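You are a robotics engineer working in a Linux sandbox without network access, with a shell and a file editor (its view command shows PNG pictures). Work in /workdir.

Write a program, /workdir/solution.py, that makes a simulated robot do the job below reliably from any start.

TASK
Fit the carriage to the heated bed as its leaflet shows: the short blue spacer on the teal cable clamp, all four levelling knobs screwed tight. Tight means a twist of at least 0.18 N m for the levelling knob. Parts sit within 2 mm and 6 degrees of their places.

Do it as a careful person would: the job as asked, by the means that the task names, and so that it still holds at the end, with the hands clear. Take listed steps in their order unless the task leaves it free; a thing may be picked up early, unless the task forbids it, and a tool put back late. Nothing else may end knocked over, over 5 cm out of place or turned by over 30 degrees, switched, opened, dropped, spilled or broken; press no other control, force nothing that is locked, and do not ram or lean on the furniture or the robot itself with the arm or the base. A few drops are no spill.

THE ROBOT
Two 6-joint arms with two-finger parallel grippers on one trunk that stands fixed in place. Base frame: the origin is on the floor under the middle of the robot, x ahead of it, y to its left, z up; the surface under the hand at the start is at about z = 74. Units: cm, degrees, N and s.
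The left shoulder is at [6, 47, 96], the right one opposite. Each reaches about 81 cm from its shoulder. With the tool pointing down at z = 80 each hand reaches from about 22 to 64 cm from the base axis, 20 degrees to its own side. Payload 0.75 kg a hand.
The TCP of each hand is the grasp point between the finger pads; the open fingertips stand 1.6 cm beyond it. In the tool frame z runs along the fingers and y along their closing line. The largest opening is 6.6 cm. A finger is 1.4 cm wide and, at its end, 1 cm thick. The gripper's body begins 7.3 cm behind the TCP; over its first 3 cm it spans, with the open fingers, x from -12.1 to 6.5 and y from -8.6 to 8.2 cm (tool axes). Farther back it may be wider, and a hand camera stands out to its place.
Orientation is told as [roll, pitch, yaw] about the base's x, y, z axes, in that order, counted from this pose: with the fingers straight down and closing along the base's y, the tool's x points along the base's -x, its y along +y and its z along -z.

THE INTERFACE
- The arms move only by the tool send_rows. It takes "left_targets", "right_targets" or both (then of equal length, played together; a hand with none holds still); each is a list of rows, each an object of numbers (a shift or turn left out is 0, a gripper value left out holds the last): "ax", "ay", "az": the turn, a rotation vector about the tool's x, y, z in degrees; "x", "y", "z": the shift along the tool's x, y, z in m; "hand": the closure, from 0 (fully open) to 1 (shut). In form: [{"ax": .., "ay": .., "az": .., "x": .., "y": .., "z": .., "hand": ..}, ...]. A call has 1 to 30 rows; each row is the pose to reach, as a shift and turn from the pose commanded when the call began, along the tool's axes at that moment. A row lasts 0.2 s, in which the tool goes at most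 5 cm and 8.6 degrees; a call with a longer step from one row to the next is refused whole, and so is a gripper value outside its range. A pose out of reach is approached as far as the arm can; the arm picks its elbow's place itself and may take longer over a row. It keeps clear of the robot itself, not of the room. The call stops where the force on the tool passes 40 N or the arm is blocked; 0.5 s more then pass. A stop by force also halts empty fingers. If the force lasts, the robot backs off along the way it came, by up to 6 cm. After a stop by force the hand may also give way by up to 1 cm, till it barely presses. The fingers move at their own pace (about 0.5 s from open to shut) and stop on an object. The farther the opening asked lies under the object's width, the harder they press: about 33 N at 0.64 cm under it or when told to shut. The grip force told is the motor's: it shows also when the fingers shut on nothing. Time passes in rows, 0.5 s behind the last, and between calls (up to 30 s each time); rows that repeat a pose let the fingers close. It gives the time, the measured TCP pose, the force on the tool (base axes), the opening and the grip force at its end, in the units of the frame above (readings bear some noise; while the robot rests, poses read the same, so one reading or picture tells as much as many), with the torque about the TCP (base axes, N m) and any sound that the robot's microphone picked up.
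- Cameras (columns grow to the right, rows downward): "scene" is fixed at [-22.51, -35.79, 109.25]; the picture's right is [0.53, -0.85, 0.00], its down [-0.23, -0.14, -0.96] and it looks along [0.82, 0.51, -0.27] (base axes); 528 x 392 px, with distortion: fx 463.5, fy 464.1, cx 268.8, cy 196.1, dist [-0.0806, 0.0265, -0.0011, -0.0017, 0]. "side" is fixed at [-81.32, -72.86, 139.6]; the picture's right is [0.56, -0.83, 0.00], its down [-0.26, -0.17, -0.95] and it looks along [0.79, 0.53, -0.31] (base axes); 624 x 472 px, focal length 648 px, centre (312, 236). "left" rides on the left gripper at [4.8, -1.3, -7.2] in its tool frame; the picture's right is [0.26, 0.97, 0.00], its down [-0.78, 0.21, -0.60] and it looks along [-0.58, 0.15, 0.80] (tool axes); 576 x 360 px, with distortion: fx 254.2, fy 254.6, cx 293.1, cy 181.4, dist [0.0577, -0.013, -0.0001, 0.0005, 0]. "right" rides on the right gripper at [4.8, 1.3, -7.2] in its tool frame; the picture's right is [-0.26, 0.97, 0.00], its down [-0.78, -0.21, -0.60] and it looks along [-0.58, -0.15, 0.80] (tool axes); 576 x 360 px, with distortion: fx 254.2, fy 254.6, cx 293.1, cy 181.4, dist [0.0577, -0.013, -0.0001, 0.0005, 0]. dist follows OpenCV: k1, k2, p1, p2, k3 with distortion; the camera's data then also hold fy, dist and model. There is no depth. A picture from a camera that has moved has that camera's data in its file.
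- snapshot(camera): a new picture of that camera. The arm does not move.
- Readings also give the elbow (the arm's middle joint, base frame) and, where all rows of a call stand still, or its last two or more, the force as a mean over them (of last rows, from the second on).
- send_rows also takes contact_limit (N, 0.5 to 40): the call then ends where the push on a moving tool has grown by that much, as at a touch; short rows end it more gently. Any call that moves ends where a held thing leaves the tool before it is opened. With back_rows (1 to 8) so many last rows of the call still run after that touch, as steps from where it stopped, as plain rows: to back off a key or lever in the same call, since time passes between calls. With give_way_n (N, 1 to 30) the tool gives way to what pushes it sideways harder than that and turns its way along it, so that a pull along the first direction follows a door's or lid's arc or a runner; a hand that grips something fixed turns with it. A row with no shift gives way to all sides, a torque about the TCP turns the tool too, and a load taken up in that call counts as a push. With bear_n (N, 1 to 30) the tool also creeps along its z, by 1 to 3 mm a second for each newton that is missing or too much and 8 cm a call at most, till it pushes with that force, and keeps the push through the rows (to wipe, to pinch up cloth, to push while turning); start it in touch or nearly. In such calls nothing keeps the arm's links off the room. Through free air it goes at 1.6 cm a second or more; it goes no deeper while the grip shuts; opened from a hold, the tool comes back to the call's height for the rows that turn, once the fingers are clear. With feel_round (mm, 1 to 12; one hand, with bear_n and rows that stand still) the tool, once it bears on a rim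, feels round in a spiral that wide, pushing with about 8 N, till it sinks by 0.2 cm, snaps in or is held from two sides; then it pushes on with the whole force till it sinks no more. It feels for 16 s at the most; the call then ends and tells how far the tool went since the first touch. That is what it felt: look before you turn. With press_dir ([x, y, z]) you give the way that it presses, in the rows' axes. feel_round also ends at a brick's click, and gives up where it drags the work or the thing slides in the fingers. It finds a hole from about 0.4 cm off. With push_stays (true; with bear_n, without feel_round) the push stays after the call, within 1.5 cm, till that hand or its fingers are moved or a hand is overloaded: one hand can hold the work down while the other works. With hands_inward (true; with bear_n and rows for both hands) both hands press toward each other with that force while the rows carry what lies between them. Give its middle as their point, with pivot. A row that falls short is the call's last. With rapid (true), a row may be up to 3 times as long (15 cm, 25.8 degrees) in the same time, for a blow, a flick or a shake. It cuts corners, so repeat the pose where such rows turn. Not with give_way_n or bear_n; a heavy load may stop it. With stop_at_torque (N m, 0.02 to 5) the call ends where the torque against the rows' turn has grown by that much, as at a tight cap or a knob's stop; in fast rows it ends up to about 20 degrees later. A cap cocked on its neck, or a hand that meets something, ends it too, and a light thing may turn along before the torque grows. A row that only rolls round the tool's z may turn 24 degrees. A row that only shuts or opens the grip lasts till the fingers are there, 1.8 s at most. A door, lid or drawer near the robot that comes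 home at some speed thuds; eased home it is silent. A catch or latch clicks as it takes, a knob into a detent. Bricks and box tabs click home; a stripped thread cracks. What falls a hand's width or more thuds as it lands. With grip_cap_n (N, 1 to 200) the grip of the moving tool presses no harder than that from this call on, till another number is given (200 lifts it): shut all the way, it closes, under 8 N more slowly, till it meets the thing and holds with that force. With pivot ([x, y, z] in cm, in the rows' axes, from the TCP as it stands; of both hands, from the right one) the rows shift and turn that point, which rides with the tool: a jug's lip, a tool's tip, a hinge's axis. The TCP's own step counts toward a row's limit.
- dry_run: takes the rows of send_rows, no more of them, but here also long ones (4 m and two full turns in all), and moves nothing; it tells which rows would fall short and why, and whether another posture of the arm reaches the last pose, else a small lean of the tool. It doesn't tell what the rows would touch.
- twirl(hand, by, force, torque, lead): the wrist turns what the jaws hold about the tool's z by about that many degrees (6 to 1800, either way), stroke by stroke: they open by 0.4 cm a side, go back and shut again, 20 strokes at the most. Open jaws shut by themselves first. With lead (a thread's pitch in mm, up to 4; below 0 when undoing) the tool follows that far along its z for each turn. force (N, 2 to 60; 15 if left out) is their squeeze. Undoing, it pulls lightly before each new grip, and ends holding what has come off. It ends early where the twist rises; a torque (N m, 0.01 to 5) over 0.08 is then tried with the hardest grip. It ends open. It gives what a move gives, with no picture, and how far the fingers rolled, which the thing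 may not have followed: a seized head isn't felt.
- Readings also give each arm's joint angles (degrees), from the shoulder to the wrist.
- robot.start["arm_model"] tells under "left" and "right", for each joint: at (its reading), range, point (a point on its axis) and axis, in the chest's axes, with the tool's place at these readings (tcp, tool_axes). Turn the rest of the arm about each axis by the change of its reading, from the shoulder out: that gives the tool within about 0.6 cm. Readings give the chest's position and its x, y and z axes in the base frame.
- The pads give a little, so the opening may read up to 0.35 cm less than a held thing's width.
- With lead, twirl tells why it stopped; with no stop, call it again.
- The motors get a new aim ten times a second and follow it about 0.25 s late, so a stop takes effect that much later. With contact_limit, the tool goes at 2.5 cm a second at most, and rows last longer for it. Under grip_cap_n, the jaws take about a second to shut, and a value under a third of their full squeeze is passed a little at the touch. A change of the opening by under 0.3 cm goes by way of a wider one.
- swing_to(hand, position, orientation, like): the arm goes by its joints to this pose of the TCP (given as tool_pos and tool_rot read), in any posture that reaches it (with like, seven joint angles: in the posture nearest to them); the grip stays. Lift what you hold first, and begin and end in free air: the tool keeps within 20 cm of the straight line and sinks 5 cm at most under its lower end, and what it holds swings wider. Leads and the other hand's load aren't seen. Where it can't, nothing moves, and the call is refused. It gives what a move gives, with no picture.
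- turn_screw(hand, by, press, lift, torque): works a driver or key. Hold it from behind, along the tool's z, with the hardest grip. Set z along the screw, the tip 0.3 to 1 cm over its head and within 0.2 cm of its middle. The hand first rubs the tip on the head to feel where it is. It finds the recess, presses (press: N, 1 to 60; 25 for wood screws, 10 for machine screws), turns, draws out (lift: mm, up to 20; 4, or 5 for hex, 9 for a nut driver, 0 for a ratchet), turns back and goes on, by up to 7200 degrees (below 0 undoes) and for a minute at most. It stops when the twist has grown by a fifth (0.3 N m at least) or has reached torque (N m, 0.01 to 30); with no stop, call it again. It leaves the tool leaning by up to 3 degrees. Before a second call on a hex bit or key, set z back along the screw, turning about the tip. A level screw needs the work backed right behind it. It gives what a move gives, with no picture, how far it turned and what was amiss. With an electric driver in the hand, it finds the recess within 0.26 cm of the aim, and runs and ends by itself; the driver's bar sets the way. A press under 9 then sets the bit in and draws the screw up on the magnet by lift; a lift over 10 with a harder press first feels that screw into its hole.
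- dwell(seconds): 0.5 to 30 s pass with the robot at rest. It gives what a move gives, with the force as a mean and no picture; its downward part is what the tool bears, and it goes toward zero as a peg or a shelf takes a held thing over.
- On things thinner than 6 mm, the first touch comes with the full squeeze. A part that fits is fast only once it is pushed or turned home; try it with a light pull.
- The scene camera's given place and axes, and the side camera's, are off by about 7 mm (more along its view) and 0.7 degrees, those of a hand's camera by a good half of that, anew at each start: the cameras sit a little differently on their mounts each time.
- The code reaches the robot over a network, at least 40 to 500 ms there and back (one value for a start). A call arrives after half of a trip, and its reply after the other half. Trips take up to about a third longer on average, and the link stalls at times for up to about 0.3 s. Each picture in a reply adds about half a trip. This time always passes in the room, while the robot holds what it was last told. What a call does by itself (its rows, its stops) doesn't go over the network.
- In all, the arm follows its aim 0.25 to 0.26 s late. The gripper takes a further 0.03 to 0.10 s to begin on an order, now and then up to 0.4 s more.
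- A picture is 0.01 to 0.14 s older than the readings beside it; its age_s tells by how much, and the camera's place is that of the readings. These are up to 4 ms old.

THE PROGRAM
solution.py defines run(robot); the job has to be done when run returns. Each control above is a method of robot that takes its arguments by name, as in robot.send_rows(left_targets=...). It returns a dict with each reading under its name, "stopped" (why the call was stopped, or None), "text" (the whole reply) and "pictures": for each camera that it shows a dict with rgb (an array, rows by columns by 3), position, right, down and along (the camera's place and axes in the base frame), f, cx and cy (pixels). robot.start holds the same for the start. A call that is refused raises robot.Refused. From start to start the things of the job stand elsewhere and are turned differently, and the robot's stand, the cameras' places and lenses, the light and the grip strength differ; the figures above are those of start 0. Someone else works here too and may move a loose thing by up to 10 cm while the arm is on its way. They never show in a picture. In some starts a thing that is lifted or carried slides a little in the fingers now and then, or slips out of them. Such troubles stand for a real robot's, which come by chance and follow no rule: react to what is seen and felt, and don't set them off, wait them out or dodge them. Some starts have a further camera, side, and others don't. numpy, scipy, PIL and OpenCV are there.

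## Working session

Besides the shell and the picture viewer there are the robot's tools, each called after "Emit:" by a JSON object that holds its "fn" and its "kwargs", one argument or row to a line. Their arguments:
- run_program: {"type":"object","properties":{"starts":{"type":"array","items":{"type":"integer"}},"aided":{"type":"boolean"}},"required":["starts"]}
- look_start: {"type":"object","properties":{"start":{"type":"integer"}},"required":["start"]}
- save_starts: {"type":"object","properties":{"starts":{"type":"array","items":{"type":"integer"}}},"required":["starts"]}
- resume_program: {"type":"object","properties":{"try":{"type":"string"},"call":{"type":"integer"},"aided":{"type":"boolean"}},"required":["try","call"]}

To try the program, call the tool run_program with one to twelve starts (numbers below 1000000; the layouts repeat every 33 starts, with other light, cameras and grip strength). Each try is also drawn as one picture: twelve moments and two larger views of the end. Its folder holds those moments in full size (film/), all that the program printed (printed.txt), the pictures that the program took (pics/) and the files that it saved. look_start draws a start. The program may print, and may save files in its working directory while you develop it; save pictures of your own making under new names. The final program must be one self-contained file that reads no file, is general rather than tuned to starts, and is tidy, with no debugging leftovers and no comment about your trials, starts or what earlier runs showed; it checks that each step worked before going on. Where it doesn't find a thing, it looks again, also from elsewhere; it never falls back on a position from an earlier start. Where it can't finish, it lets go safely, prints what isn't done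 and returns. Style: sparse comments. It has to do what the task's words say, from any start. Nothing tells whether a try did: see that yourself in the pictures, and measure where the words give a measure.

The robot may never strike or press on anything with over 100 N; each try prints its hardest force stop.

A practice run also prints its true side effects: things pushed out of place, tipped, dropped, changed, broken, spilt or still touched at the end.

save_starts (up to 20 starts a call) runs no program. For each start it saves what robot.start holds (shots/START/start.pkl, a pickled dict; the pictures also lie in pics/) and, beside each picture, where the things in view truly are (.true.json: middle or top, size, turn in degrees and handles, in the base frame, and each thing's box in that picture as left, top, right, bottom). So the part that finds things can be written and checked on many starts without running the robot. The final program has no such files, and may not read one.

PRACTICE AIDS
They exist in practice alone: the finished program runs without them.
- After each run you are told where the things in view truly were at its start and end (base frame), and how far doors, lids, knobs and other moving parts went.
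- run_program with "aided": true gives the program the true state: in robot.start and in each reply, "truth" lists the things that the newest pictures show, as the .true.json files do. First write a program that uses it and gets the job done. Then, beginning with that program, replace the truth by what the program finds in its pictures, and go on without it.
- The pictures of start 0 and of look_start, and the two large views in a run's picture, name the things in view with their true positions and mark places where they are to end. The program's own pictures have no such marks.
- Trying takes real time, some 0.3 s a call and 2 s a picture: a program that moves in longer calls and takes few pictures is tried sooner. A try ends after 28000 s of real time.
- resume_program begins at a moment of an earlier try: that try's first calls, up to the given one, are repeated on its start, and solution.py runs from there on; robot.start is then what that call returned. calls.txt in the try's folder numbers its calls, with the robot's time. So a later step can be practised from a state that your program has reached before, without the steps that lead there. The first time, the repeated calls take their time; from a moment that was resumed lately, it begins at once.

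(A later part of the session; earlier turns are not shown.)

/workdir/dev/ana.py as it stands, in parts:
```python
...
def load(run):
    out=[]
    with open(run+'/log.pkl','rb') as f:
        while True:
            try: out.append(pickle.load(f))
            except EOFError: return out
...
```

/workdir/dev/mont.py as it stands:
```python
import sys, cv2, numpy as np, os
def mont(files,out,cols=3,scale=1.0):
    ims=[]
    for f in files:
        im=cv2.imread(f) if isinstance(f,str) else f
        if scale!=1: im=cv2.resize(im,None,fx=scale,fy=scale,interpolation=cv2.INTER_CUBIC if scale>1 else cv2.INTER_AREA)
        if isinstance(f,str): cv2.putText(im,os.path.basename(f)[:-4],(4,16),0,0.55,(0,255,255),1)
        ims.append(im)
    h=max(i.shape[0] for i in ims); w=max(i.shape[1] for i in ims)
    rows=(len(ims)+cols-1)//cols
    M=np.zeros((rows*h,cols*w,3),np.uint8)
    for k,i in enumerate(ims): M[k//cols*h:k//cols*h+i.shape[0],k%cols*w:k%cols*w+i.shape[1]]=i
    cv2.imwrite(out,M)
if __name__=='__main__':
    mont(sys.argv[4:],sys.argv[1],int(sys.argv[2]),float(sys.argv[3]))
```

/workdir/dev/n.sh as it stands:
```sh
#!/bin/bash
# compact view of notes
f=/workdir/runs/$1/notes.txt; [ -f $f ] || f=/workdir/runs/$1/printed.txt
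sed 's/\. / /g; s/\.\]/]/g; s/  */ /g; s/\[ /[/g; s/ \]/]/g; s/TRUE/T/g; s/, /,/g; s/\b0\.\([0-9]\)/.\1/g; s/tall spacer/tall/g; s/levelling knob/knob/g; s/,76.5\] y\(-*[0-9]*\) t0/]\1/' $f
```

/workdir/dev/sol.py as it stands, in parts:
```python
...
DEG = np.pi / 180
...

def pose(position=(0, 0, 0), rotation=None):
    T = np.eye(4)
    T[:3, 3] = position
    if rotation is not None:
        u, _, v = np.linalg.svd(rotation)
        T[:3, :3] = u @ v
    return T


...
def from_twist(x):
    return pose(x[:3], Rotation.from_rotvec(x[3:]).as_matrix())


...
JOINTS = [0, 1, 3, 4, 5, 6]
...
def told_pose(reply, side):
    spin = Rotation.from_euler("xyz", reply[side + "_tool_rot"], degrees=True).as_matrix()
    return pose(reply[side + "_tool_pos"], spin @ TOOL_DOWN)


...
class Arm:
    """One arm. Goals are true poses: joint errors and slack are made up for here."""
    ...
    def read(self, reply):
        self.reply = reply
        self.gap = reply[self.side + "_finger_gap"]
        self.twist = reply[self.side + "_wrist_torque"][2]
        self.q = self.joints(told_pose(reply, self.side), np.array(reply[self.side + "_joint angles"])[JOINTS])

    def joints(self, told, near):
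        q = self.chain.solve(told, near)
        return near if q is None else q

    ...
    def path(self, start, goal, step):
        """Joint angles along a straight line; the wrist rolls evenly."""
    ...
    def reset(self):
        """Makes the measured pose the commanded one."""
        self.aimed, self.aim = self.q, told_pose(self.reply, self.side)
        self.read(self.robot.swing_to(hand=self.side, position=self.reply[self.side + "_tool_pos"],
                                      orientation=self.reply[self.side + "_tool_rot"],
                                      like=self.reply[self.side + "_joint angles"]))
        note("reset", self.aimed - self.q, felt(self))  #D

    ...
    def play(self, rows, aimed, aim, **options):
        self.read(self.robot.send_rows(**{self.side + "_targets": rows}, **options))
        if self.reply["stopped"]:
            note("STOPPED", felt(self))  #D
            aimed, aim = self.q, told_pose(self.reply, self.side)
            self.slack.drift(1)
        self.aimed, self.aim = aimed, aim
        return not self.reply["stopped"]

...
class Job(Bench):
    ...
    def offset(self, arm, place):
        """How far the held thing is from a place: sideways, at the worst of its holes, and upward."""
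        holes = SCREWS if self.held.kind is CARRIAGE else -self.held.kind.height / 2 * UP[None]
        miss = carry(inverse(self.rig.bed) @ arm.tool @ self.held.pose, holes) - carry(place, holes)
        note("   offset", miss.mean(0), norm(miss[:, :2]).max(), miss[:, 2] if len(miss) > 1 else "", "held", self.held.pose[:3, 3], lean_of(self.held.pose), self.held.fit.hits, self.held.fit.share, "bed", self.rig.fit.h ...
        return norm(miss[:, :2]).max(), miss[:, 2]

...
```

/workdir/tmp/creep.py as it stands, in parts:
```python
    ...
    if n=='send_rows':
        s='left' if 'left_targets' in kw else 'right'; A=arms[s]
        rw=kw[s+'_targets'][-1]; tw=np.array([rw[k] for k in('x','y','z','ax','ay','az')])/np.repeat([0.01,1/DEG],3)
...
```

Emit:
{"fn": "run_program", "kwargs": {
  "starts": [7,1,0,25,2,10],
  "aided": true
}}

```text
start 7: the program ran to its end; ended at 268 s after 115 calls; force stops 0; side effects: hb spacer1 is still touched; picture: runs/020_start7/film.png
truly, at the start (base frame, cm): tall spacer middle [48.2, 29.0, 75.7], turned -141.0 degrees; tall spacer middle [39.5, 34.3, 75.7], turned -125.0 degrees; tall spacer middle [58.1, 8.5, 75.7], turned -60.0 degrees; short spacer middle [54.2, 10.0, 75.4], turned 114.0 degrees; bed carriage middle [39.2, -21.1, 76.9], turned -101.0 degrees; levelling knob middle [31.7, 31.2, 75.5], turned 163.0 degrees; levelling knob middle [37.8, 23.9, 75.5], turned -111.0 degrees; levelling knob middle [59.8, 17.6, 75.5], turned 100.0 degrees; levelling knob middle [55.1, 28.3, 75.5], turned -177.0 degrees; heated bed middle [41.9, 0.5, 76.5], turned -90.0 degrees; heated bed kit board middle [44.0, 0.5, 74.9], turned -90.0 degrees; heated bed leaflet middle [73.7, -0.2, 87.3], turned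 -89.0 degrees
truly, at the end (base frame, cm): tall spacer middle [35.5, 7.6, 76.2], turned 49.0 degrees; tall spacer middle [76.4, 21.8, 91.3], turned -108.0 degrees; tall spacer middle [35.5, -6.7, 76.2], turned -129.0 degrees; short spacer middle [54.2, 10.0, 75.4], turned 114.0 degrees; bed carriage middle [39.2, -21.1, 76.9], turned -101.0 degrees; levelling knob middle [31.7, 31.2, 75.5], turned 163.0 degrees; levelling knob middle [37.8, 23.9, 75.5], turned -111.0 degrees; levelling knob middle [59.8, 17.6, 75.5], turned 100.0 degrees; levelling knob middle [55.1, 28.3, 75.5], turned -177.0 degrees; heated bed leaflet middle [74.0, -0.4, 87.3], turned -90.0 degrees; heated bed kit board middle [44.0, 0.5, 74.9], turned -90.0 degrees; heated bed middle [41.9, 0.5, 76.5], turned -90.0 degrees
FAILED Trouble("a pose is out of the left arm's reach")

start 1: the program ran to its end; ended at 1611 s after 641 calls; force stops 0; side effects: none; picture: runs/020_start1/film.png
truly, at the start (base frame, cm): tall spacer middle [26.1, 26.7, 74.8], turned -89.0 degrees; tall spacer middle [53.7, -2.4, 75.7], turned -128.0 degrees; tall spacer middle [57.1, -5.4, 75.7], turned -86.0 degrees; short spacer middle [50.6, 23.9, 75.4], turned -66.0 degrees; bed carriage middle [42.6, -30.8, 76.3], turned 157.0 degrees; levelling knob middle [40.7, 17.6, 75.5], turned -63.0 degrees; levelling knob middle [42.8, 30.6, 75.5], turned 179.0 degrees; levelling knob middle [27.0, 17.7, 74.9], turned -167.0 degrees; levelling knob middle [58.4, 5.6, 75.5], turned 16.0 degrees; heated bed middle [41.9, 0.5, 76.5], turned -90.0 degrees; heated bed kit board middle [44.0, 0.5, 74.9], turned -90.0 degrees
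truly, at the end (base frame, cm): tall spacer middle [32.9, 0.7, 77.5], turned -88.0 degrees; tall spacer middle [20.8, 14.7, 74.4], turned 2.0 degrees; tall spacer middle [32.5, 15.1, 77.4], turned -72.0 degrees; short spacer middle [21.3, 0.3, 74.8], turned 35.0 degrees; bed carriage middle [26.4, 7.7, 77.9], turned 92.0 degrees; levelling knob middle [32.5, 0.7, 79.5], turned -59.0 degrees; levelling knob middle [42.9, 30.5, 75.5], turned 179.0 degrees; levelling knob middle [20.8, 0.3, 76.5], turned 171.0 degrees; levelling knob middle [58.5, 5.5, 75.5], turned 16.0 degrees; heated bed middle [26.5, 7.7, 76.1], turned 92.0 degrees; heated bed kit board middle [44.1, 0.4, 74.9], turned -90.0 degrees
FAILED Trouble("the heated bed wasn't found")

start 0: the program ran to its end; ended at 964 s after 393 calls; force stops 0; side effects: hb knob0 on the floor; picture: runs/020_start0/film.png
truly, at the start (base frame, cm): tall spacer middle [64.5, 18.8, 75.7], turned 18.0 degrees; tall spacer middle [59.0, 7.3, 75.7], turned 90.0 degrees; tall spacer middle [52.0, 18.9, 75.7], turned 91.0 degrees; short spacer middle [55.0, 29.6, 75.4], turned -34.0 degrees; bed carriage middle [40.6, -15.4, 76.7], turned 117.0 degrees; levelling knob middle [48.8, 38.3, 75.5], turned 53.0 degrees; levelling knob middle [57.0, 35.1, 75.5], turned -138.0 degrees; levelling knob middle [70.0, 32.5, 74.8], turned -86.0 degrees; levelling knob middle [36.2, 35.1, 75.5], turned -125.0 degrees; heated bed middle [46.9, 5.5, 76.5], turned -90.0 degrees; heated bed kit board middle [49.0, 5.5, 74.9], turned -90.0 degrees
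truly, at the end (base frame, cm): tall spacer middle [50.5, 0.4, 76.2], turned -19.0 degrees; tall spacer middle [38.5, 0.6, 76.2], turned 9.0 degrees; tall spacer middle [38.8, 15.0, 76.2], turned -68.0 degrees; short spacer middle [50.9, 14.7, 76.5], turned 49.0 degrees; bed carriage middle [44.7, 7.6, 78.2], turned 89.0 degrees; levelling knob middle [-9.8, 57.7, 2.0], turned -23.0 degrees; levelling knob middle [55.0, 11.5, 76.1], turned -87.0 degrees; levelling knob middle [70.0, 32.5, 74.8], turned -86.0 degrees; levelling knob middle [38.8, 15.0, 78.2], turned 18.0 degrees; heated bed middle [45.1, 7.6, 76.5], turned -91.0 degrees; heated bed kit board middle [49.0, 5.5, 74.9], turned -90.0 degrees; heated bed leaflet middle [82.8, 3.5, 87.3], turned -102.0 degrees
FAILED Trouble('there is no way to take hold of a levelling knob')

start 25: the program ran to its end; ended at 1390 s after 654 calls; force stops 1, the hardest at 40 N; side effects: hb spacer1 is still touched; hb carriage is still touched; hb knob0 is still touched; picture: runs/020_start25/film.png
truly, at the start (base frame, cm): tall spacer middle [38.2, 14.5, 75.7], turned -139.0 degrees; tall spacer middle [57.3, 12.6, 75.7], turned -72.0 degrees; tall spacer middle [44.7, 26.8, 75.7], turned -25.0 degrees; short spacer middle [43.7, 33.7, 75.4], turned 70.0 degrees; bed carriage middle [38.5, -22.2, 76.9], turned -113.0 degrees; levelling knob middle [27.3, 17.8, 75.2], turned 129.0 degrees; levelling knob middle [35.3, 23.6, 75.5], turned 59.0 degrees; levelling knob middle [53.6, 32.8, 75.5], turned -57.0 degrees; levelling knob middle [56.5, 1.5, 75.5], turned -26.0 degrees; heated bed middle [41.9, 0.5, 76.5], turned -90.0 degrees; heated bed kit board middle [44.0, 0.5, 74.9],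 turned -90.0 degrees
truly, at the end (base frame, cm): tall spacer middle [33.1, 1.3, 76.2], turned 72.0 degrees; tall spacer middle [38.1, -12.2, 76.3], turned -57.0 degrees; tall spacer middle [49.3, -8.1, 76.2], turned -101.0 degrees; short spacer middle [44.2, 5.5, 76.5], turned 2.0 degrees; bed carriage middle [41.2, -3.4, 78.2], turned 110.0 degrees; levelling knob middle [38.1, -12.3, 78.6], turned 96.0 degrees; levelling knob middle [33.0, 1.2, 78.2], turned 160.0 degrees; levelling knob middle [44.3, 5.4, 78.2], turned 31.0 degrees; levelling knob middle [56.6, 1.1, 75.5], turned -26.0 degrees; heated bed middle [41.6, -3.3, 76.5], turned -70.0 degrees; heated bed kit board middle [44.1, 0.1, 74.9], turned -90.0 degrees; heated bed leaflet middle [75.2, 12.4, 87.3], turned -95.0 degrees
FAILED Refused('row 1 steps farther than a row can; nothing moved')

start 2: the program ran to its end; ended at 817 s after 351 calls; force stops 0; side effects: none; picture: runs/020_start2/film.png
truly, at the start (base frame, cm): tall spacer middle [36.5, 12.9, 74.9], turned 86.0 degrees; tall spacer middle [68.4, 27.8, 75.7], turned -97.0 degrees; tall spacer middle [58.3, 28.7, 75.7], turned 100.0 degrees; short spacer middle [64.5, -8.6, 75.4], turned -47.0 degrees; bed carriage middle [53.5, -25.4, 76.8], turned 14.0 degrees; levelling knob middle [47.7, 13.2, 75.5], turned -108.0 degrees; levelling knob middle [38.8, 20.5, 75.5], turned -86.0 degrees; levelling knob middle [46.5, 32.2, 75.5], turned 146.0 degrees; levelling knob middle [64.4, 32.4, 75.5], turned 178.0 degrees; heated bed middle [51.9, 0.5, 76.5], turned -90.0 degrees; heated bed kit board middle [54.0, 0.5, 74.9], turned -90.0 degrees
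truly, at the end (base frame, cm): tall spacer middle [45.6, 8.3, 76.2], turned 165.0 degrees; tall spacer middle [57.4, -6.4, 76.2], turned 107.0 degrees; tall spacer middle [45.4, -6.2, 76.2], turned 117.0 degrees; short spacer middle [57.6, 8.0, 76.5], turned 9.0 degrees; bed carriage middle [53.2, -25.5, 76.8], turned 12.0 degrees; levelling knob middle [47.7, 13.2, 75.5], turned -108.0 degrees; levelling knob middle [38.8, 20.5, 75.5], turned -86.0 degrees; levelling knob middle [46.5, 32.2, 75.5], turned 146.0 degrees; levelling knob middle [64.4, 32.4, 75.5], turned 178.0 degrees; heated bed kit board middle [54.0, 0.5, 74.9], turned -90.0 degrees; heated bed middle [51.9, 0.9, 76.5], turned -91.0 degrees; heated bed leaflet middle [82.4, -9.4, 87.3], turned -88.0 degrees
FAILED Trouble('there is no way to take hold of a carriage')

start 10: the program ran to its end; ended at 1286 s after 535 calls; force stops 0; side effects: hb spacer3 is still touched; picture: runs/020_start10/film.png
truly, at the start (base frame, cm): tall spacer middle [33.1, 40.2, 75.7], turned 145.0 degrees; tall spacer middle [26.7, 42.4, 74.8], turned 88.0 degrees; tall spacer middle [41.0, 27.7, 75.7], turned -110.0 degrees; short spacer middle [26.2, 29.2, 74.6], turned -118.0 degrees; bed carriage middle [50.8, -13.1, 76.9], turned -14.0 degrees; levelling knob middle [41.7, 41.4, 75.5], turned -152.0 degrees; levelling knob middle [46.8, 25.7, 75.5], turned -145.0 degrees; levelling knob middle [55.3, 17.5, 75.5], turned 112.0 degrees; levelling knob middle [48.3, 39.6, 75.5], turned 171.0 degrees; heated bed middle [41.9, 10.5, 76.5], turned -90.0 degrees; heated bed kit board middle [44.0, 10.5, 74.9], turned -90.0 degrees
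truly, at the end (base frame, cm): tall spacer middle [35.5, 17.8, 76.2], turned -15.0 degrees; tall spacer middle [47.4, 3.3, 76.2], turned 113.0 degrees; tall spacer middle [35.5, 3.4, 76.2], turned -141.0 degrees; short spacer middle [47.4, 18.1, 80.3], turned -91.0 degrees; bed carriage middle [50.8, -13.1, 76.9], turned -14.0 degrees; levelling knob middle [41.7, 41.4, 75.5], turned -152.0 degrees; levelling knob middle [47.0, 32.6, 75.5], turned -144.0 degrees; levelling knob middle [55.3, 17.5, 75.5], turned 113.0 degrees; levelling knob middle [48.3, 39.6, 75.5], turned 172.0 degrees; heated bed middle [41.9, 10.5, 76.5], turned -90.0 degrees; heated bed kit board middle [44.0, 10.5, 74.9], turned -90.0 degrees; heated bed leaflet middle [78.7, 6.6, 87.3], turned -102.0 degrees
FAILED Trouble("the bed isn't to be seen")
```

```bash
cd /workdir; cat > dev/s.sh <<'E'
#!/bin/bash
# short view: s.sh RUN [from] [to]
bash /workdir/dev/n.sh $1 | awk -v a=${2:-0} -v b=${3:-99999} '$1+0>=a && $1+0<=b && $1 ~ /^[0-9]+$/' | grep -v " loose \| cal \|carriage? " | sed 's/ held \[\([^]]*\)\]/ h[\1]/; s/stopped in row [0-9]* ([a-z]* hand)://; s/; the commanded pose is[a-z ]*//g; s/ y-*[0-9]* t0//g' | cut -c1-${W:-200}
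E
bash dev/s.sh 020_start7 36
```

```text
 36 75 CHECKPOINT tall
 41 89 inspect tall <[48.46 28.64 75.94] z[-.01 -.01 1] y0> [.99 .52 .54 .56 .34 .6 .44] T [48.2,29.0,75.7]
 41 89 plan tall 1.70 left <[.39 0 1] z[0 0 -1] y60>
 44 97 hover tall [.03 .01 .13] 61 .87 lean -.00 left
 45 102 at [.03 .11 -.08] F[1.7,1.1,3.5] T[.09,.16,-.05] gap3.11 
 48 105 picked <[.36 0 1.08] z[-0 0 -1] y60> <[.34 0 1.11] z[-0 0 -1] y180> 23 .82 F[-1.0,1.1,-4.9] T[-.08,-.18,.0] gap1.49 
 48 105 destination 1.70 <[-6 7.2 3.75] z[0 0 1] y70> 3
 53 117 offset [.27 .08 .55] .28 h[.4 0 1.01] -1.83 26 .93 bed 170 1.00 F [2.3 -2.4 3.9] T [35.8,7.9,79.5] y49 t1 T [41.9,.5]-90
 55 120 offset [.14 .08 .37] .16 h[.42 -0 .97] -2.10 24 .86 bed 164 .99 F [1.4 -1.3 2.3] T [35.7,7.9,79.2] y49 t2 T [41.9,.5]-90
 57 124 offset [.13 .04 .48] .14 h[.43 -.01 .95] -2.25 24 .86 bed 165 .99 F [2.4 -1 3.8] T [35.7,7.9,79.3] y49 t3 T [41.9,.5]-90
 59 126 offset [.09 -.08 .05] .12 h[.42 -.01 .97] -1.74 27 .96 bed 153 .97 F [-1.7 2.1 14.3] T [35.6,7.7,78.9] y49 t3 T [41.9,.5]-90
 60 134 STOPPED F[-.3,1.1,2.7] T[-.04,-.1,.03] gap1.49 ['the left tool went since the first touch: [-.05,-.06,-2.69]',' it sank and bears again,or is held from two sides; the commanded']
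 61 134 offset [-.01 -.14 -2.6] .14 h[.45 -0 .93] -3.02 15 .52 bed 91 .95 F [-.3 1.1 2.7] T [35.6,7.7,76.2] y50 t3 T [41.9,.5]-90
 65 138 confirm True tall [-.01 -.11 .13] .50 57 .81 T [35.5,7.6,76.2] T [41.9,.5]-90
 65 138 CHECKPOINT tall
 70 151 inspect tall <[58.21 8.18 75.94] z[-.03 0 1] y0> [.99 .59 .59 .33 .31 .47 .6] T [58.1,8.5,75.7]
 70 151 plan tall 5.42 left <[.39 -0 1.22] z[-.44 0 -.9] y147>
 73 159 hover tall [-.08 -.05 -.01] 63 .90 lean 26.00 left
 74 163 at [.42 -.08 .2] F[-3.9,3.4,3.6] T[.11,.18,-.01] gap3.19 
 75 167 at [-0 -0 -.07] F[2.8,-2.0,2.9] T[.07,.12,.03] gap3.19 
 78 170 picked <[.39 0 1.29] z[-.44 -0 -.9] y147> <[.28 .02 1.26] z[-.42 0 -.91] y180> 27 1.00 F[6.5,-3.8,-4.4] T[.02,.03,.02] gap1.49 
 78 170 destination 3.32 <[-6 -7.2 3.75] z[0 0 1] y-100> 2
 82 178 offset [.06 .22 .23] .22 h[.29 .03 1.24] 24.28 26 .96 bed 122 .93 F [-4.7 7 2.4] T [35.6,-6.5,79.2] y-130 t2 T [41.9,.5]-90
 84 181 offset [.09 .08 .49] .12 h[.28 .03 1.26] 24.49 26 .96 bed 120 .94 F [-1.4 3.6 2.8] T [35.7,-6.6,79.5] y-130 t2 T [41.9,.5]-90
 86 184 offset [.18 -.07 .02] .20 h[.28 .03 1.26] 24.51 27 1.00 bed 123 .96 F [-.7 3.9 10.8] T [35.8,-6.7,79.0] y-130 t1 T [41.9,.5]-90
 87 194 STOPPED F[-.6,1.7,-.4] T[-.08,-.2,.05] gap1.49 ['the left tool went since the first touch: [-.25,.08,-2.86]',' it sank and bears again,or is held from two sides; the commanded']
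 88 194 offset [-.04 -.05 -2.85] .06 h[.29 .03 1.26] 24.33 23 .85 bed 110 .97 F [-.6 1.7 -.4] T [35.5,-6.7,76.2] T [41.9,.5]-90
 92 198 confirm True tall [-.02 .04 .05] .89 52 .74 T [35.5,-6.7,76.2] T [41.9,.5]-90
 92 198 CHECKPOINT tall
 98 213 inspect tall <[39.74 34 75.78] z[-.01 0 1] y0> [.99 .5 .48 .43 .42 .49 .44] T [39.5,34.3,75.7]
 98 213 plan tall 9.31 left <[.39 0 1.26] z[-.53 0 -.85] y162>
 104 236 hover tall [-.06 -.1 0] 63 .90 lean 32.00 left
 105 240 at [-.01 -.36 .01] F[.6,-1.0,4.3] T[.03,.21,.02] gap3.18 
 106 244 at [-.02 -.26 -.09] F[-1.2,1.4,3.1] T[-.06,-.19,-.01] gap3.18 
 109 249 picked <[.41 0 1.35] z[-.53 -.02 -.85] y163> <[.27 .01 1.31] z[-.53 0 -.85] y180> 20 1.00 F[-.9,-1.9,-5.5] T[.03,-.2,-.01] gap1.47 
 109 249 destination 6.80 <[6 -7.2 3.75] z[0 0 1] y-60> 1
 115 268 sight first 0 .00
 115 268 TROUBLE the bed isn't to be seen
 115 268 FAILED Traceback (most recent call last):
 115 268 cpu 26.01
```

View /workdir/runs/020_start7/film.png

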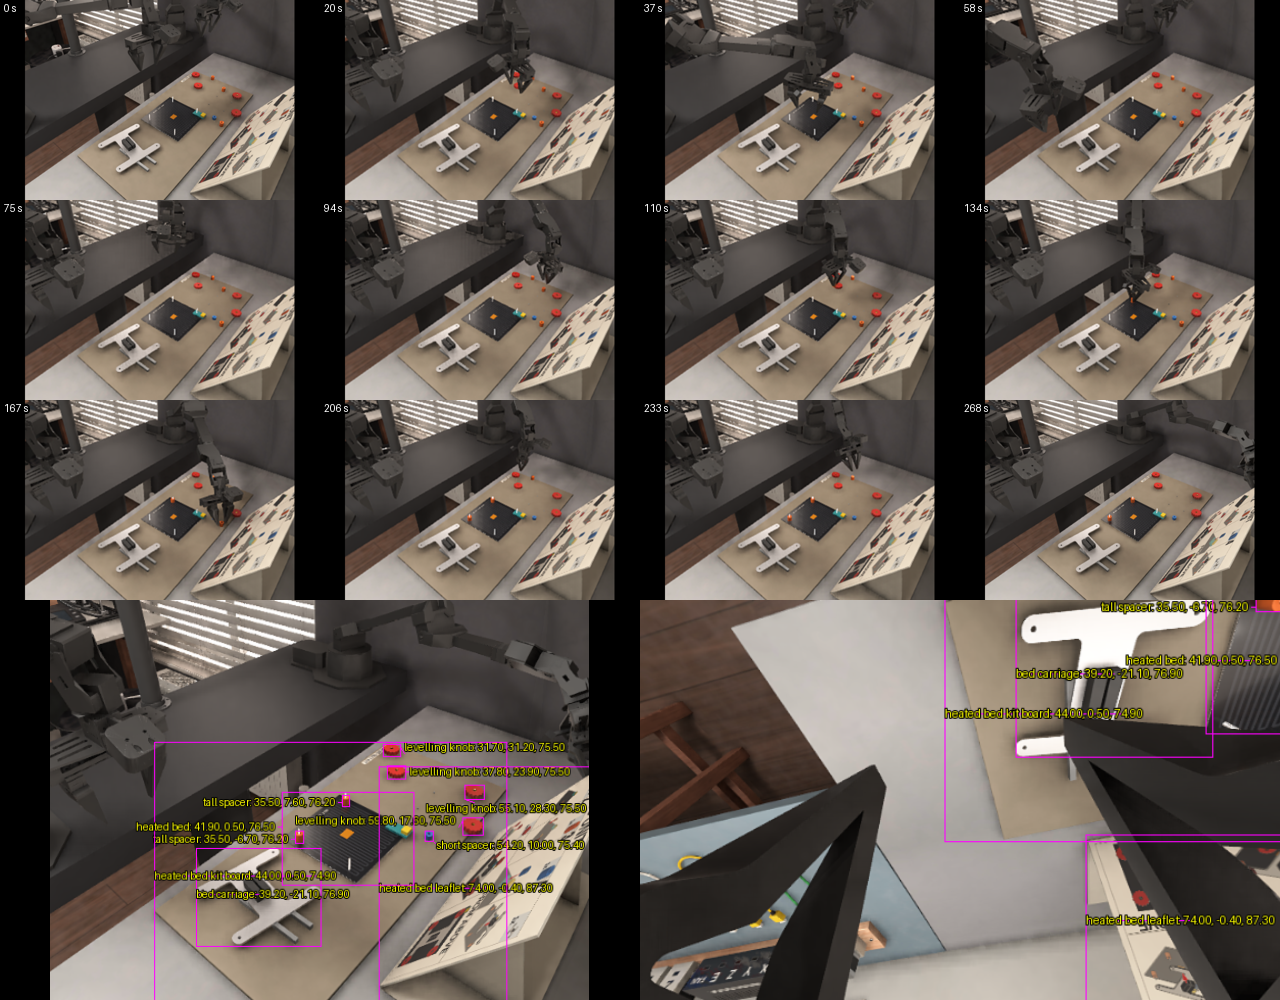

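```bash
cd /workdir; cat > tmp/rows.py <<'E'
import sys,pickle; sys.path.insert(0,'dev')
from sol import *
from ana import load
import types
L=load('runs/%s'%sys.argv[1]); a,b=int(sys.argv[2]),int(sys.argv[3]); full=len(sys.argv)>4
rob=types.SimpleNamespace(start=L[0][2]); arms={s:Arm(rob,s) for s in('left','right')}
for i,(n,kw,r) in enumerate(L):
    if n=='send_rows':
        s='left' if 'left_targets' in kw else 'right'; A=arms[s]; T0=A.aim
        for k,rw in enumerate(kw[s+'_targets']):
            tw=np.array([rw[k] for k in('x','y','z','ax','ay','az')])/np.repeat([0.01,1/DEG],3)
            A.aim=T0@from_twist(tw); A.aimed=A.joints(A.aim,A.aimed)
            if full and a<=i<=b and k%int(sys.argv[4])==0: print('      ',A.aim[:3,3].round(1),A.aimed.round(0))
        A.read(r)
        if a<=i<=b: print(i,'%.1f'%r['t'],s[0],len(kw[s+'_targets']),np.array(r[s+'_joint angles'])[JOINTS],'lead',(A.aimed-A.q).round(1),r[s+'_tool_pos'],r[s+'_contact_force'],r[s+'_finger_gap'],[x[:140] for x in r['text'].split('\n') if not x.startswith(('left','right','chest','t:'))])
        if r['stopped']: A.aim=told_pose(r,s); A.aimed=A.q
    elif n=='swing_to':
        s=kw['hand']; A=arms[s]; A.aim=told_pose({s+'_tool_pos':kw['position'],s+'_tool_rot':kw['orientation']},s); A.aimed=A.joints(A.aim,A.q); A.read(r)
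        if a<=i<=b: print(i,'swing',(A.aimed-A.q).round(1),r[s+'_tool_pos'],[x[:140] for x in r['text'].split('\n') if not x.startswith(('left','right','chest','t:'))])
E
python3 tmp/rows.py 020_start7 97 115; python3 tmp/rows.py 020_start7 110 114 4; grep -A30 FAILED runs/020_start7/notes.txt | grep "in \|Trouble"
```

```text
97 213.0 l 6 [ 14.1  11.8 125.9  -0.5  42.5 -53.7] lead [ 0.1  0.8 -0.1 -1.8  0.5  1.3] [37.19, 39.31, 82.0] [0.8, -1.1, 3.8] 6.58 []
99 218.8 l 20 [ 20.9   5.1 137.8  -7.5  13.2  48. ] lead [ 0.2 -0.7  0.2 -3.4  0.   3.2] [38.75, 35.09, 83.21] [8.8, -1.4, -3.6] 3.18 []
100 223.6 l 20 [  24.3    7.6  141.7 -105.4    4.7   37.2] lead [ 0.   0.8  0.   6.   0.9 -6.4] [39.24, 33.75, 82.28] [-0.1, 1.0, 0.5] 3.18 []
101 228.2 l 20 [ 24.4   9.  141.8 -99.5   3.6 -34.5] lead [ -0.2   0.9  -0.1  14.7   0.4 -14.8] [38.45, 33.63, 81.2] [-1.0, 0.9, 1.2] 3.18 []
102 232.6 l 18 [ 23.8   9.1 141.8  47.3  -4.7 -42.1] lead [  0.2   0.9  -0.6  12.7  -0.3 -12.9] [39.34, 33.6, 81.64] [-5.9, 3.7, 2.2] 3.18 []
103 235.8 l 13 [ 24.3  13.6 142.   25.7  -8.4 -19.5] lead [-0.1  1.   0.1  4.8  0.1 -5.7] [39.12, 33.44, 79.53] [2.5, 1.8, 3.8] 3.18 []
105 240.2 l 18 [ 24.6  19.5 141.8  15.4 -13.1  -9. ] lead [-0.2  0.9  0.   4.   0.3 -4.5] [38.9, 33.3, 76.84] [0.6, -1.0, 4.3] 3.18 []
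106 244.4 l 18 [ 24.5  19.2 141.7  17.3 -12.5 -10.5] lead [-0.3  1.1  0.1  2.5 -0.3 -3.4] [38.89, 33.41, 76.93] [-1.2, 1.4, 3.1] 3.18 []
107 245.8 l 2 [ 24.6  19.4 141.7  16.5 -12.6 -10.1] lead [-0.4  0.9  0.1  3.6 -0.1 -4. ] [38.83, 33.31, 76.82] [-0.4, -1.0, 2.8] 1.47 []
108 248.8 l 12 [ 24.6  10.1 141.7  34.7  -4.5 -27.7] lead [ -0.2  -1.   -0.7  13.3   0.2 -14.3] [38.92, 32.91, 81.1] [-0.9, -1.9, -5.5] 1.47 []
110 254.1 l 20 [ 24.5   7.8 141.5  35.7  -2.2  55.5] lead [ -0.2  -0.8  -0.5  15.1  -0.3 -15.7] [38.98, 32.48, 82.27] [-0.2, -2.2, -3.4] 1.47 []
111 258.7 l 20 [ 24.5   6.3 141.3  48.5  -1.4 112.3] lead [ -0.2  -0.8  -0.5  14.5   0.1 -15.6] [39.15, 32.29, 83.13] [-0.5, -1.9, -1.8] 1.47 []
112 261.5 l 20 [ 24.7   6.1 141.1   0.2   0.1  80.1] lead [  -0.2   -0.6   -0.4 -128.4    4.3   55. ] [38.82, 31.88, 83.17] [4.5, -2.8, -1.8] 1.47 []
113 266.8 l 20 [13.5 66.8 15.6 29.2 52.2 18.5] lead [ 37.8  -8.8  31.6 -23.   -7.4 -32.9] [75.78, 22.36, 94.27] [-9.0, 1.0, 0.8] 1.47 []
114 268.0 l 3 [13.9 68.  17.1 29.2 51.  18.4] lead [ 37.4  -9.8  31.4 -22.8  -7.5 -32.9] [75.64, 22.01, 91.77] [7.1, -0.7, 0.4] 1.47 []
       [39.4 32.9 82. ] [ 24.   9. 141.  43.  -4. -33.]
       [39.4 32.7 82.3] [ 24.   8. 141.  40.  -3. -12.]
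       [39.5 32.6 82.5] [ 24.   8. 141.  43.  -3.   1.]
       [39.6 32.6 82.7] [ 24.   8. 141.  46.  -3.  15.]
       [39.6 32.6 82.9] [ 24.   7. 141.  49.  -3.  28.]
110 254.1 l 20 [ 24.5   7.8 141.5  35.7  -2.2  55.5] lead [ -0.2  -0.8  -0.5  15.1  -0.3 -15.7] [38.98, 32.48, 82.27] [-0.2, -2.2, -3.4] 1.47 []
       [39.6 32.6 83. ] [ 24.   7. 141.  53.  -3.  42.]
       [39.6 32.6 83.2] [ 24.   7. 141.  57.  -2.  55.]
       [39.6 32.6 83.4] [ 24.   6. 141.  62.  -2.  69.]
       [39.6 32.5 83.5] [ 24.   6. 141.  68.  -2.  83.]
       [39.7 32.5 83.7] [ 24.   6. 141.  74.  -2.  96.]
111 258.7 l 20 [ 24.5   6.3 141.3  48.5  -1.4 112.3] lead [ -0.2  -0.8  -0.5  14.5   0.1 -15.6] [39.15, 32.29, 83.13] [-0.5, -1.9, -1.8] 1.47 []
       [39.6 32.1 83.8] [ 24.   6. 141.  51.  -1. 101.]
       [39.3 31.9 83.7] [ 24.   6. 141.  20.   0. 102.]
       [39.  32.1 83.5] [ 24.   6. 141. -12.   1. 103.]
       [39.1 32.6 83.4] [ 24.   5. 141. -44.   2. 104.]
       [39.5 33.  83.6] [ 25.   5. 141. -76.   4. 106.]
112 261.5 l 20 [ 24.7   6.1 141.1   0.2   0.1  80.1] lead [  -0.2   -0.6   -0.4 -128.4    4.3   55. ] [38.82, 31.88, 83.17] [4.5, -2.8, -1.8] 1.47 []
       [40.1 32.4 83.5] [ 26.   7. 140. -90.   5. 104.]
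       [40.3 28.7 82.3] [ 31.  11. 134. -51.   6.  92.]
       [41.9 19.2 82.1] [ 39.  20. 119. -17.  13.  64.]
       [43.7  9.8 82. ] [ 45.  31. 100.  -3.  21.  35.]
       [45.5  0.4 81.9] [49. 43. 75.  4. 32.  7.]
113 266.8 l 20 [13.5 66.8 15.6 29.2 52.2 18.5] lead [ 37.8  -8.8  31.6 -23.   -7.4 -32.9] [75.78, 22.36, 94.27] [-9.0, 1.0, 0.8] 1.47 []
       [46.8 -6.4 80.8] [ 51.  58.  49.   7.  43. -15.]
114 268.0 l 3 [13.9 68.  17.1 29.2 51.  18.4] lead [ 37.4  -9.8  31.4 -22.8  -7.5 -32.9] [75.64, 22.01, 91.77] [7.1, -0.7, 0.4] 1.47 []
  File "solution.py", line 1787, in work
  File "solution.py", line 1638, in fit_spacer
  File "solution.py", line 1599, in lower
  File "solution.py", line 1556, in bring
  File "solution.py", line 1238, in sight
    raise Trouble("the bed isn't to be seen")
<run_path>.Trouble: the bed isn't to be seen
  File "solution.py", line 1861, in run
  File "solution.py", line 1797, in work
  File "solution.py", line 1770, in recover
  File "solution.py", line 1585, in put_back
```

```bash
cd /workdir; W=170 bash dev/s.sh 020_start1 36 | grep -v " offset\| at \|hover\| firm \|CHECKPOINT\|destination" | cut -c1-175 | head -120
```

```text
 41 100 TROUBLE the tall is no longer there
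 51 124 inspect tall <[26.19 26.54 74.58] z[.99 .09 .08] y12> [.53 .93 .94 .37 .45 .32 .92] T [26.1,26.7,74.8] y-89 t90
 51 124 plan tall 29.20 left <[.39 0 1.57] z[.77 -0 -.64] y0>
 59 145 picked <[.39 0 1.39] z[.76 0 -.65] y0> <[.44 -.01 1.39] z[.76 0 -.65] y180> 24 .73 F[7.3,-3.7,-5.3] T[-.11,-.12,.05] gap1.45 
 73 180 inspect tall <[37.19 .95 76.1] z[0 .01 1] y-0> [.84 .48 .43 .38 .46 .37 .47] T [36.9,1.0,76.2] y79 t180
 73 180 plan tall 1.68 left <[.39 -0 1] z[0 0 -1] y-120>
 81 203 picked <[.49 0 .88] z[-0 0 -1] y-120> <[.44 -.02 .97] z[.02 0 -1] y180> 21 .91 F[-1.1,1.6,-3.9] T[-.17,-.14,.05] gap1.48 
 88 220 STOPPED F[.7,-.2,3.1] T[-.01,-.08,-.01] gap1.48 ['the left tool went since the first touch: [-.09,.06,-2.69]',' it sank and bears again,or is held from two sides;
 93 226 confirm True tall [-.05 -.08 .3] .54 59 .84 T [35.5,7.7,76.2] y88 t180 T [41.9,.5]-90
 96 234 confirm True tall [0 .01 .01] .75 61 .87 T [35.5,7.7,76.2] y88 t180 T [41.9,.5]-90
 101 247 inspect tall <[54.13 -2.31 75.58] z[-.03 -.03 1] y-0> [.99 .47 .55 .55 .59 .36 .31] T [53.7,-2.4,75.7]
 101 247 plan tall 6.68 right <[.39 0 1.22] z[-.44 -0 -.9] y-147>
 108 262 held lost 1.43 9 .21
 108 262 TROUBLE the tall isn't in the hand
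 120 288 inspect tall <[53.94 -2.43 75.63] z[-.03 -.03 1] y-0> [.99 .5 .49 .55 .54 .32 .31] T [53.6,-2.5,75.7]
 120 288 plan tall 6.46 right <[.39 0 1.22] z[-.44 -0 -.9] y-147>
 127 305 held lost 1.45 8 .20
 127 305 TROUBLE the tall isn't in the hand
 139 332 inspect tall <[53.83 -2.35 75.65] z[-.03 -.04 1] y-0> [.94 .54 .47 .55 .57 .29 .33] T [53.5,-2.5,75.7]
 139 332 plan tall 6.43 right <[.39 0 1.22] z[-.44 -0 -.9] y-147>
 146 348 held lost 1.43 10 .22
 146 348 TROUBLE the tall isn't in the hand
 158 375 inspect tall <[53.85 -2.3 75.63] z[-.02 -.03 1] y0> [1 .5 .53 .57 .55 .26 .26] T [53.6,-2.4,75.7]
 158 375 plan tall 6.47 right <[.39 0 1.22] z[-.44 -0 -.9] y-147>
 165 391 picked <[.55 0 1.35] z[-.44 .01 -.9] y-147> <[.56 -.13 1.44] z[-.42 0 -.91] y180> 18 .38 F[-.7,-.9,-4.8] T[.14,-.21,-.02] gap1.46 
 176 419 STOPPED F[5.0,8.3,2.1] T[-.16,.15,-.09] gap1.45 ['the right tool went since the first touch: [-.15,-.2,-2.8]',' it sank and bears again,or is held from two sides
 181 424 confirm True tall [-.08 -.05 .09] 1.06 50 .71 T [47.5,-6.7,76.2] T [42.0,.5]-90
 185 435 inspect tall <[57.4 -5.23 75.77] z[-.04 -.03 1] y-0> [.97 .52 .46 .51 .52 .32 .35] T [57.1,-5.4,75.7]
 185 435 plan tall 8.18 right <[.39 -0 1.22] z[-.44 0 -.9] y-132>
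 192 452 picked <[.5 0 1.35] z[-.44 0 -.9] y-132> <[.61 -.04 1.02] z[-.67 0 -.74] y180> 12 .43 F[6.9,5.1,-4.8] T[-.01,-.13,.04] gap1.45 
 205 480 inspect tall <[36.96 .53 75.99] z[-.01 0 1] y0> [.96 .49 .52 .5 .48 .48 .31] T [36.8,.6,76.2]
 205 480 plan tall 2.21 right <[.39 -0 1] z[0 0 -1] y-0>
 213 504 picked <[.33 0 1.15] z[0 -0 -1] y0> <[.34 -.07 1.15] z[.03 0 -1] y180> 33 .89 F[-.8,-1.0,-5.5] T[.21,-.19,.0] gap1.49 
 221 526 STOPPED F[-3.8,-5.4,-.6] T[.19,-.17,.01] gap1.49 ['the right tool went since the first touch: [-.07,-.07,-.9]',' it sank and bears again,or is held from two side
 226 531 confirm True tall [-0 -.02 .05] .67 51 .73 T [35.6,-6.6,76.2] T [42.0,.5]-90
 232 546 inspect short spacer <[50.77 24.01 75.29] z[-.02 -.03 1] y-0> [.9 .72 .64 .47 .72 .67 .69] T [50.6,23.9,75.4]
 232 546 plan short spacer 1.85 left <[.39 0 1.38] z[-.17 0 -.98] y-90>
 240 569 picked <[.43 0 1.35] z[-.17 -0 -.99] y-90> <[.36 .01 1.44] z[-.14 0 -.99] y180> 24 .86 F[-.5,.0,-5.1] T[-.07,-.24,-.03] gap1.48 
 252 590 confirm True short spacer [-.05 .02 .05] .56 46 .74 T [47.5,7.8]-146 T [42.0,.5,76.5]
 258 607 inspect carriage <[42.93 -30.96 76.14] z[-.01 -.1 .99] y67> [.99] T [42.6,-30.8,76.3] y157 t5
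 258 607 plan carriage 3.01 right <[.39 0 1.16] z[.34 0 -.94] y-90>
 268 638 picked <[.17 0 1.51] z[.35 -0 -.94] y-90> <[.18 -.1 1.58] z[.35 -.01 -.94] y-91> 112 .97 F[.2,-.1,-8.0] T[.14,-.2,.09] gap4.34 
 281 671 STOPPED F[7.9,6.9,5.7] T[-.38,.82,.46] gap4.37 ['the right tool went since the first touch: [-.02,-.03,-.87]',' it sank and bears again,or is held from two sides
 286 676 confirm True carriage [-.01 .01 .04] .09 179 .98 T [41.5,.7,78.2] T [42.0,.6]-90
 293 694 inspect knob <[40.87 17.65 75.51] z[-.01 .01 1] y-7> [.98 .98 .98 .98 .98] T [40.7,17.6,75.5]
 293 694 plan knob 1.68 left <[0 -0 1.22] z[0 0 -1] y60>
 300 711 picked <[.05 0 1.26] z[0 0 -1] y60> <[.08 .01 1.2] z[-0 0 -1] y180> 63 .83 F[-.5,1.0,-6.2] T[-.1,-.16,-.01] gap3.77 
 309 747 reset [.02 .1 -.17 -.03 .21 .03] F[-1.3,2.8,4.9] T[.04,-.02,-.01] gap3.78 
 310 747 sight first 64 .65
 317 761 sight first 8 .10
 317 761 TROUBLE the bed isn't to be seen
 327 787 confirm True knob [0 0 0] .00 0 .00 T [40.8,17.7,75.5] T [42.2,1.5]-93
 329 791 confirm True knob [0 0 0] .00 0 .00 T [40.8,17.7,75.5] T [42.2,1.5]-93
 331 796 confirm True knob [0 0 0] .00 0 .00 T [40.8,17.7,75.5] T [42.2,1.5]-93
 334 804 confirm True knob [-.01 .09 -.05] .11 0 .00 T [40.8,17.7,75.5] T [42.2,1.5]-93
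 340 820 inspect knob <[40.72 17.75 75.54] z[-0 .01 1] y11> [.98 .98 .98 .98 .98] T [40.8,17.7,75.5]
 340 820 plan knob 1.48 left <[0 0 1.22] z[0 0 -1] y60>
 347 838 picked <[.03 0 .99] z[0 -0 -1] y60> <[.16 0 .88] z[-.01 0 -1] y180> 62 .81 F[.5,-1.0,-4.4] T[-.11,-.21,-.02] gap3.72 
 357 876 STOPPED F[-3.7,5.0,-1.9] T[-.31,-.31,.01] gap3.68 ['the left tool went since the first touch: [-.11,.35,-.16]',' it sank and bears again,or is held from two side
 361 882 sight first 41 .40
 369 912 reset [-.03 .05 -.08 .08 .11 .03] F[-.4,-.1,7.4] T[.18,.15,-.01] gap3.68 
 372 918 STOPPED F[.3,.5,.6] T[.28,.0,-.05] gap3.68 [' the torque grew by the amount asked']
 372 918 stroke 236.94 -.05 [-.31 .09 .94] F[.3,.5,.6] T[.28,.0,-.05] gap3.68 [' the torque grew by the amount asked'] T [35.7,10.2,78.6] T [41.7,2.6]-93
 388 948 stroke 561.94 .06 [0 .07 1.74] F[1.3,.0,-.1] T[-.06,.17,.06] gap3.74 T [35.6,10.3,78.5] T [41.6,2.7]-93
 391 960 stroke 886.68 .05 [.08 .08 1.78] F[.3,.3,.1] T[-.13,.23,.05] gap3.75 T [35.7,10.3,78.5] T [41.6,2.7]-94
 394 972 stroke 1212.17 .01 [-.03 -.17 1.83] F[.7,-.6,.0] T[.21,-.06,.01] gap3.70 T [35.5,10.1,78.4] T [41.5,2.5]-93
 397 982 stroke 1537.07 .04 [-.01 .02 1.8] F[-.8,.4,.0] T[.09,.29,.04] gap3.67 T [35.6,10.2,78.4] T [41.6,2.7]-93
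 400 1000 stroke 1862.52 .00 [.2 -.22 1.73] F[-1.8,2.5,-.4] T[-.09,-.03,.0] gap3.68 T [35.8,10.0,78.3] T [41.8,2.4]-93
 403 1016 STOPPED F[1.1,-.7,1.1] T[.19,.12,-.19] gap3.71 [' the torque grew by the amount asked']
 403 1016 stroke 2133.26 -.19 [.17 -.03 1.62] F[1.1,-.7,1.1] T[.19,.12,-.19] gap3.71 [' the torque grew by the amount asked'] T [36.0,9.9,78.2] T [41.9,2.3]-94
 415 1031 confirm True knob [0 -.01 .04] .22 101 .97 T [36.0,9.9,78.2] T [41.9,2.3]-94
 422 1052 inspect knob <[27.06 17.71 74.88] z[-.18 .01 .98] y18> [.98 .98 .98 .99 .98] T [27.1,17.7,74.9] y-167 t10
 422 1052 plan knob 14.46 left <[.39 0 1.25] z[.17 0 -.98] y-15>
 431 1077 picked <[.33 0 1.4] z[.17 0 -.99] y-14> <[.34 .02 1.23] z[.07 0 -1] y180> 76 .95 F[-.9,.5,-6.3] T[-.16,-.11,-.03] gap3.77 
 448 1118 inspect knob <[36.81 2.49 78.12] z[-.01 .01 1] y-2> [.95 .96 .96 .95 .96] T [36.7,2.6,78.2]
 448 1118 plan knob 2.43 left <[0 0 1.22] z[0 0 -1] y150>
 455 1136 picked <[.02 0 1.15] z[0 0 -1] y150> <[-.03 .02 1] z[.02 0 -1] y180> 62 .83 F[3.1,-4.4,-4.2] T[-.1,-.01,.04] gap3.69 
 467 1176 reset [0 .09 -.2 .02 .21 -.01] F[.4,.2,6.6] T[.22,.34,.02] gap3.68 
 471 1182 sight first 7 .09
 473 1186 sight first 17 .21
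 475 1190 sight first 29 .36
 479 1198 sight first 14 .16
 481 1203 TROUBLE the knob couldn't be brought over its place
 494 1230 confirm True knob [.01 .03 .4] 2.41 101 .97 T [37.1,2.2,78.6] T [28.6,-1.2]-120
 501 1251 stroke 1827.17 .03 [-.33 -.23 .96] F[-1.1,5.2,5.0] T[.34,-.19,.03] gap3.70 T [36.8,1.9,78.6] T [28.3,-1.5]-120
 504 1266 stroke 2152.30 .06 [-.25 -.33 1.1] F[3.4,-2.2,5.2] T[.19,.3,.06] gap3.68 T [36.8,1.9,78.6] T [28.3,-1.5]-120
 507 1280 stroke 2477.31 .06 [-.24 -.38 1] F[4.2,-6.5,4.8] T[.21,.3,.06] gap3.72 T [36.8,1.8,78.5] T [28.3,-1.5]-121
 510 1293 stroke 2802.45 .05 [-.42 -.34 .98] F[1.7,-3.6,1.5] T[.24,.13,.05] gap3.78 T [36.7,1.7,78.4] T [28.3,-1.6]-121
 513 1310 stroke 3127.52 .07 [-.36 -.34 .93] F[-2.5,5.4,2.2] T[-.04,-.04,.07] gap3.78 T [36.8,1.7,78.4] T [28.3,-1.6]-121
 516 1324 stroke 3452.36 .06 [-.34 -.33 .96] F[-5.9,9.6,-.5] T[-.01,-.09,.06] gap3.78 T [36.8,1.7,78.3] T [28.3,-1.5]-121
 519 1338 STOPPED F[-1.5,1.0,.0] T[-.34,-.29,.01] gap3.69 [' the torque grew by the amount asked']
 519 1338 stroke 3714.48 .01 [-.45 -.55 .95] F[-1.5,1.0,.0] T[-.34,-.29,.01] gap3.69 [' the torque grew by the amount asked'] T [36.7,1.6,78.3] T [27.9,-1.0]-126
 535 1364 STOPPED F[-4.0,7.1,-.3] T[-.35,-.28,-.21] gap3.73 [' the torque grew by the amount asked']
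 535 1364 stroke 3743.51 -.21 [-.05 -.45 1.4] F[-4.0,7.1,-.3] T[-.35,-.28,-.21] gap3.73 [' the torque grew by the amount asked'] T [37.0,1.4,78.3] T [28.2,-1.1]-126
 549 1381 confirm False knob [.54 -1.01 .07] .37 103 .99 T [37.1,1.0,78.2] T [28.3,-1.3]-127
 552 1388 confirm False knob [.52 -1 .15] .33 100 .96 T [37.1,1.0,78.2] T [28.3,-1.3]-127
 554 1393 confirm False knob [.48 -1.04 .08] .38 102 .98 T [37.1,1.0,78.2] T [28.3,-1.3]-127
 557 1401 confirm False knob [.52 -.9 .19] .70 100 .96 T [37.1,1.0,78.2] T [28.3,-1.3]-127
 557 1401 TROUBLE a knob isn't in its place
 567 1423 inspect knob <[37.43 1 78.04] z[-0 .01 1] y29> [.96 .97 .96 .96 .96] T [37.1,1.0,78.2]
 567 1423 plan knob 1.49 left <[0 0 1.22] z[0 0 -1] y75>
 574 1438 picked <[.01 0 1.38] z[-0 0 -1] y75> <[-.06 .04 1.52] z[-.13 0 -.99] y180> 76 1.00 F[-.8,.5,-11.6] T[-.2,-.57,-.06] gap3.70 
 575 1443 STOPPED F[-7.0,5.3,-3.3] T[-.1,.07,-.14] gap3.69 ['stops so far: 1',' the arm was blocked']
 575 1443 TROUBLE the left arm was stopped:  the arm was blocked
 592 1485 inspect knob <[28.58 -4.4 78.08] z[-.01 -.01 1] y10> [.92 .92 .92 .92 .94] T [28.3,-4.2,78.2]
 592 1485 plan knob 1.89 right <[-0 0 1.22] z[0 0 -1] y135>
 599 1503 picked <[.06 0 1.16] z[-0 -0 -1] y135> <[.06 -.09 1.13] z[-.16 0 -.99] y180> 79 1.00 F[1.0,.4,-10.9] T[.19,.01,-.06] gap3.79 ['stops so far: 1']
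 601 1513 STOPPED F[.2,-1.4,.2] T[.01,.07,-.03] gap0.04 ['stops so far: 1',' the held thing left the tool']
 601 1513 TROUBLE the right arm was stopped:  the held thing left the tool
 619 1555 inspect knob <[31.05 -9.53 78.03] z[-.01 0 1] y18> [.92 .93 .93 .92 .92] T [30.8,-9.2,78.2]
 619 1555 plan knob 2.78 right <[-0 -0 1.22] z[0 0 -1] y120>
 626 1574 picked <[-.15 0 1.44] z[0 0 -1] y120> <[-.21 -.09 1.49] z[.14 0 -.99] y180> 81 .99 F[-.1,.9,-10.4] T[.12,-.12,-.01] gap3.79 ['stops so far: 1']
 627 1579 STOPPED F[-2.2,-2.4,.1] T[.14,.01,-.02] gap0.00 ['stops so far: 1',' the held thing left the tool']
 627 1579 TROUBLE the right arm was stopped:  the held thing left the tool
 641 1610 FAILED Traceback (most recent call last):
 641 1610 cpu 102.40
```

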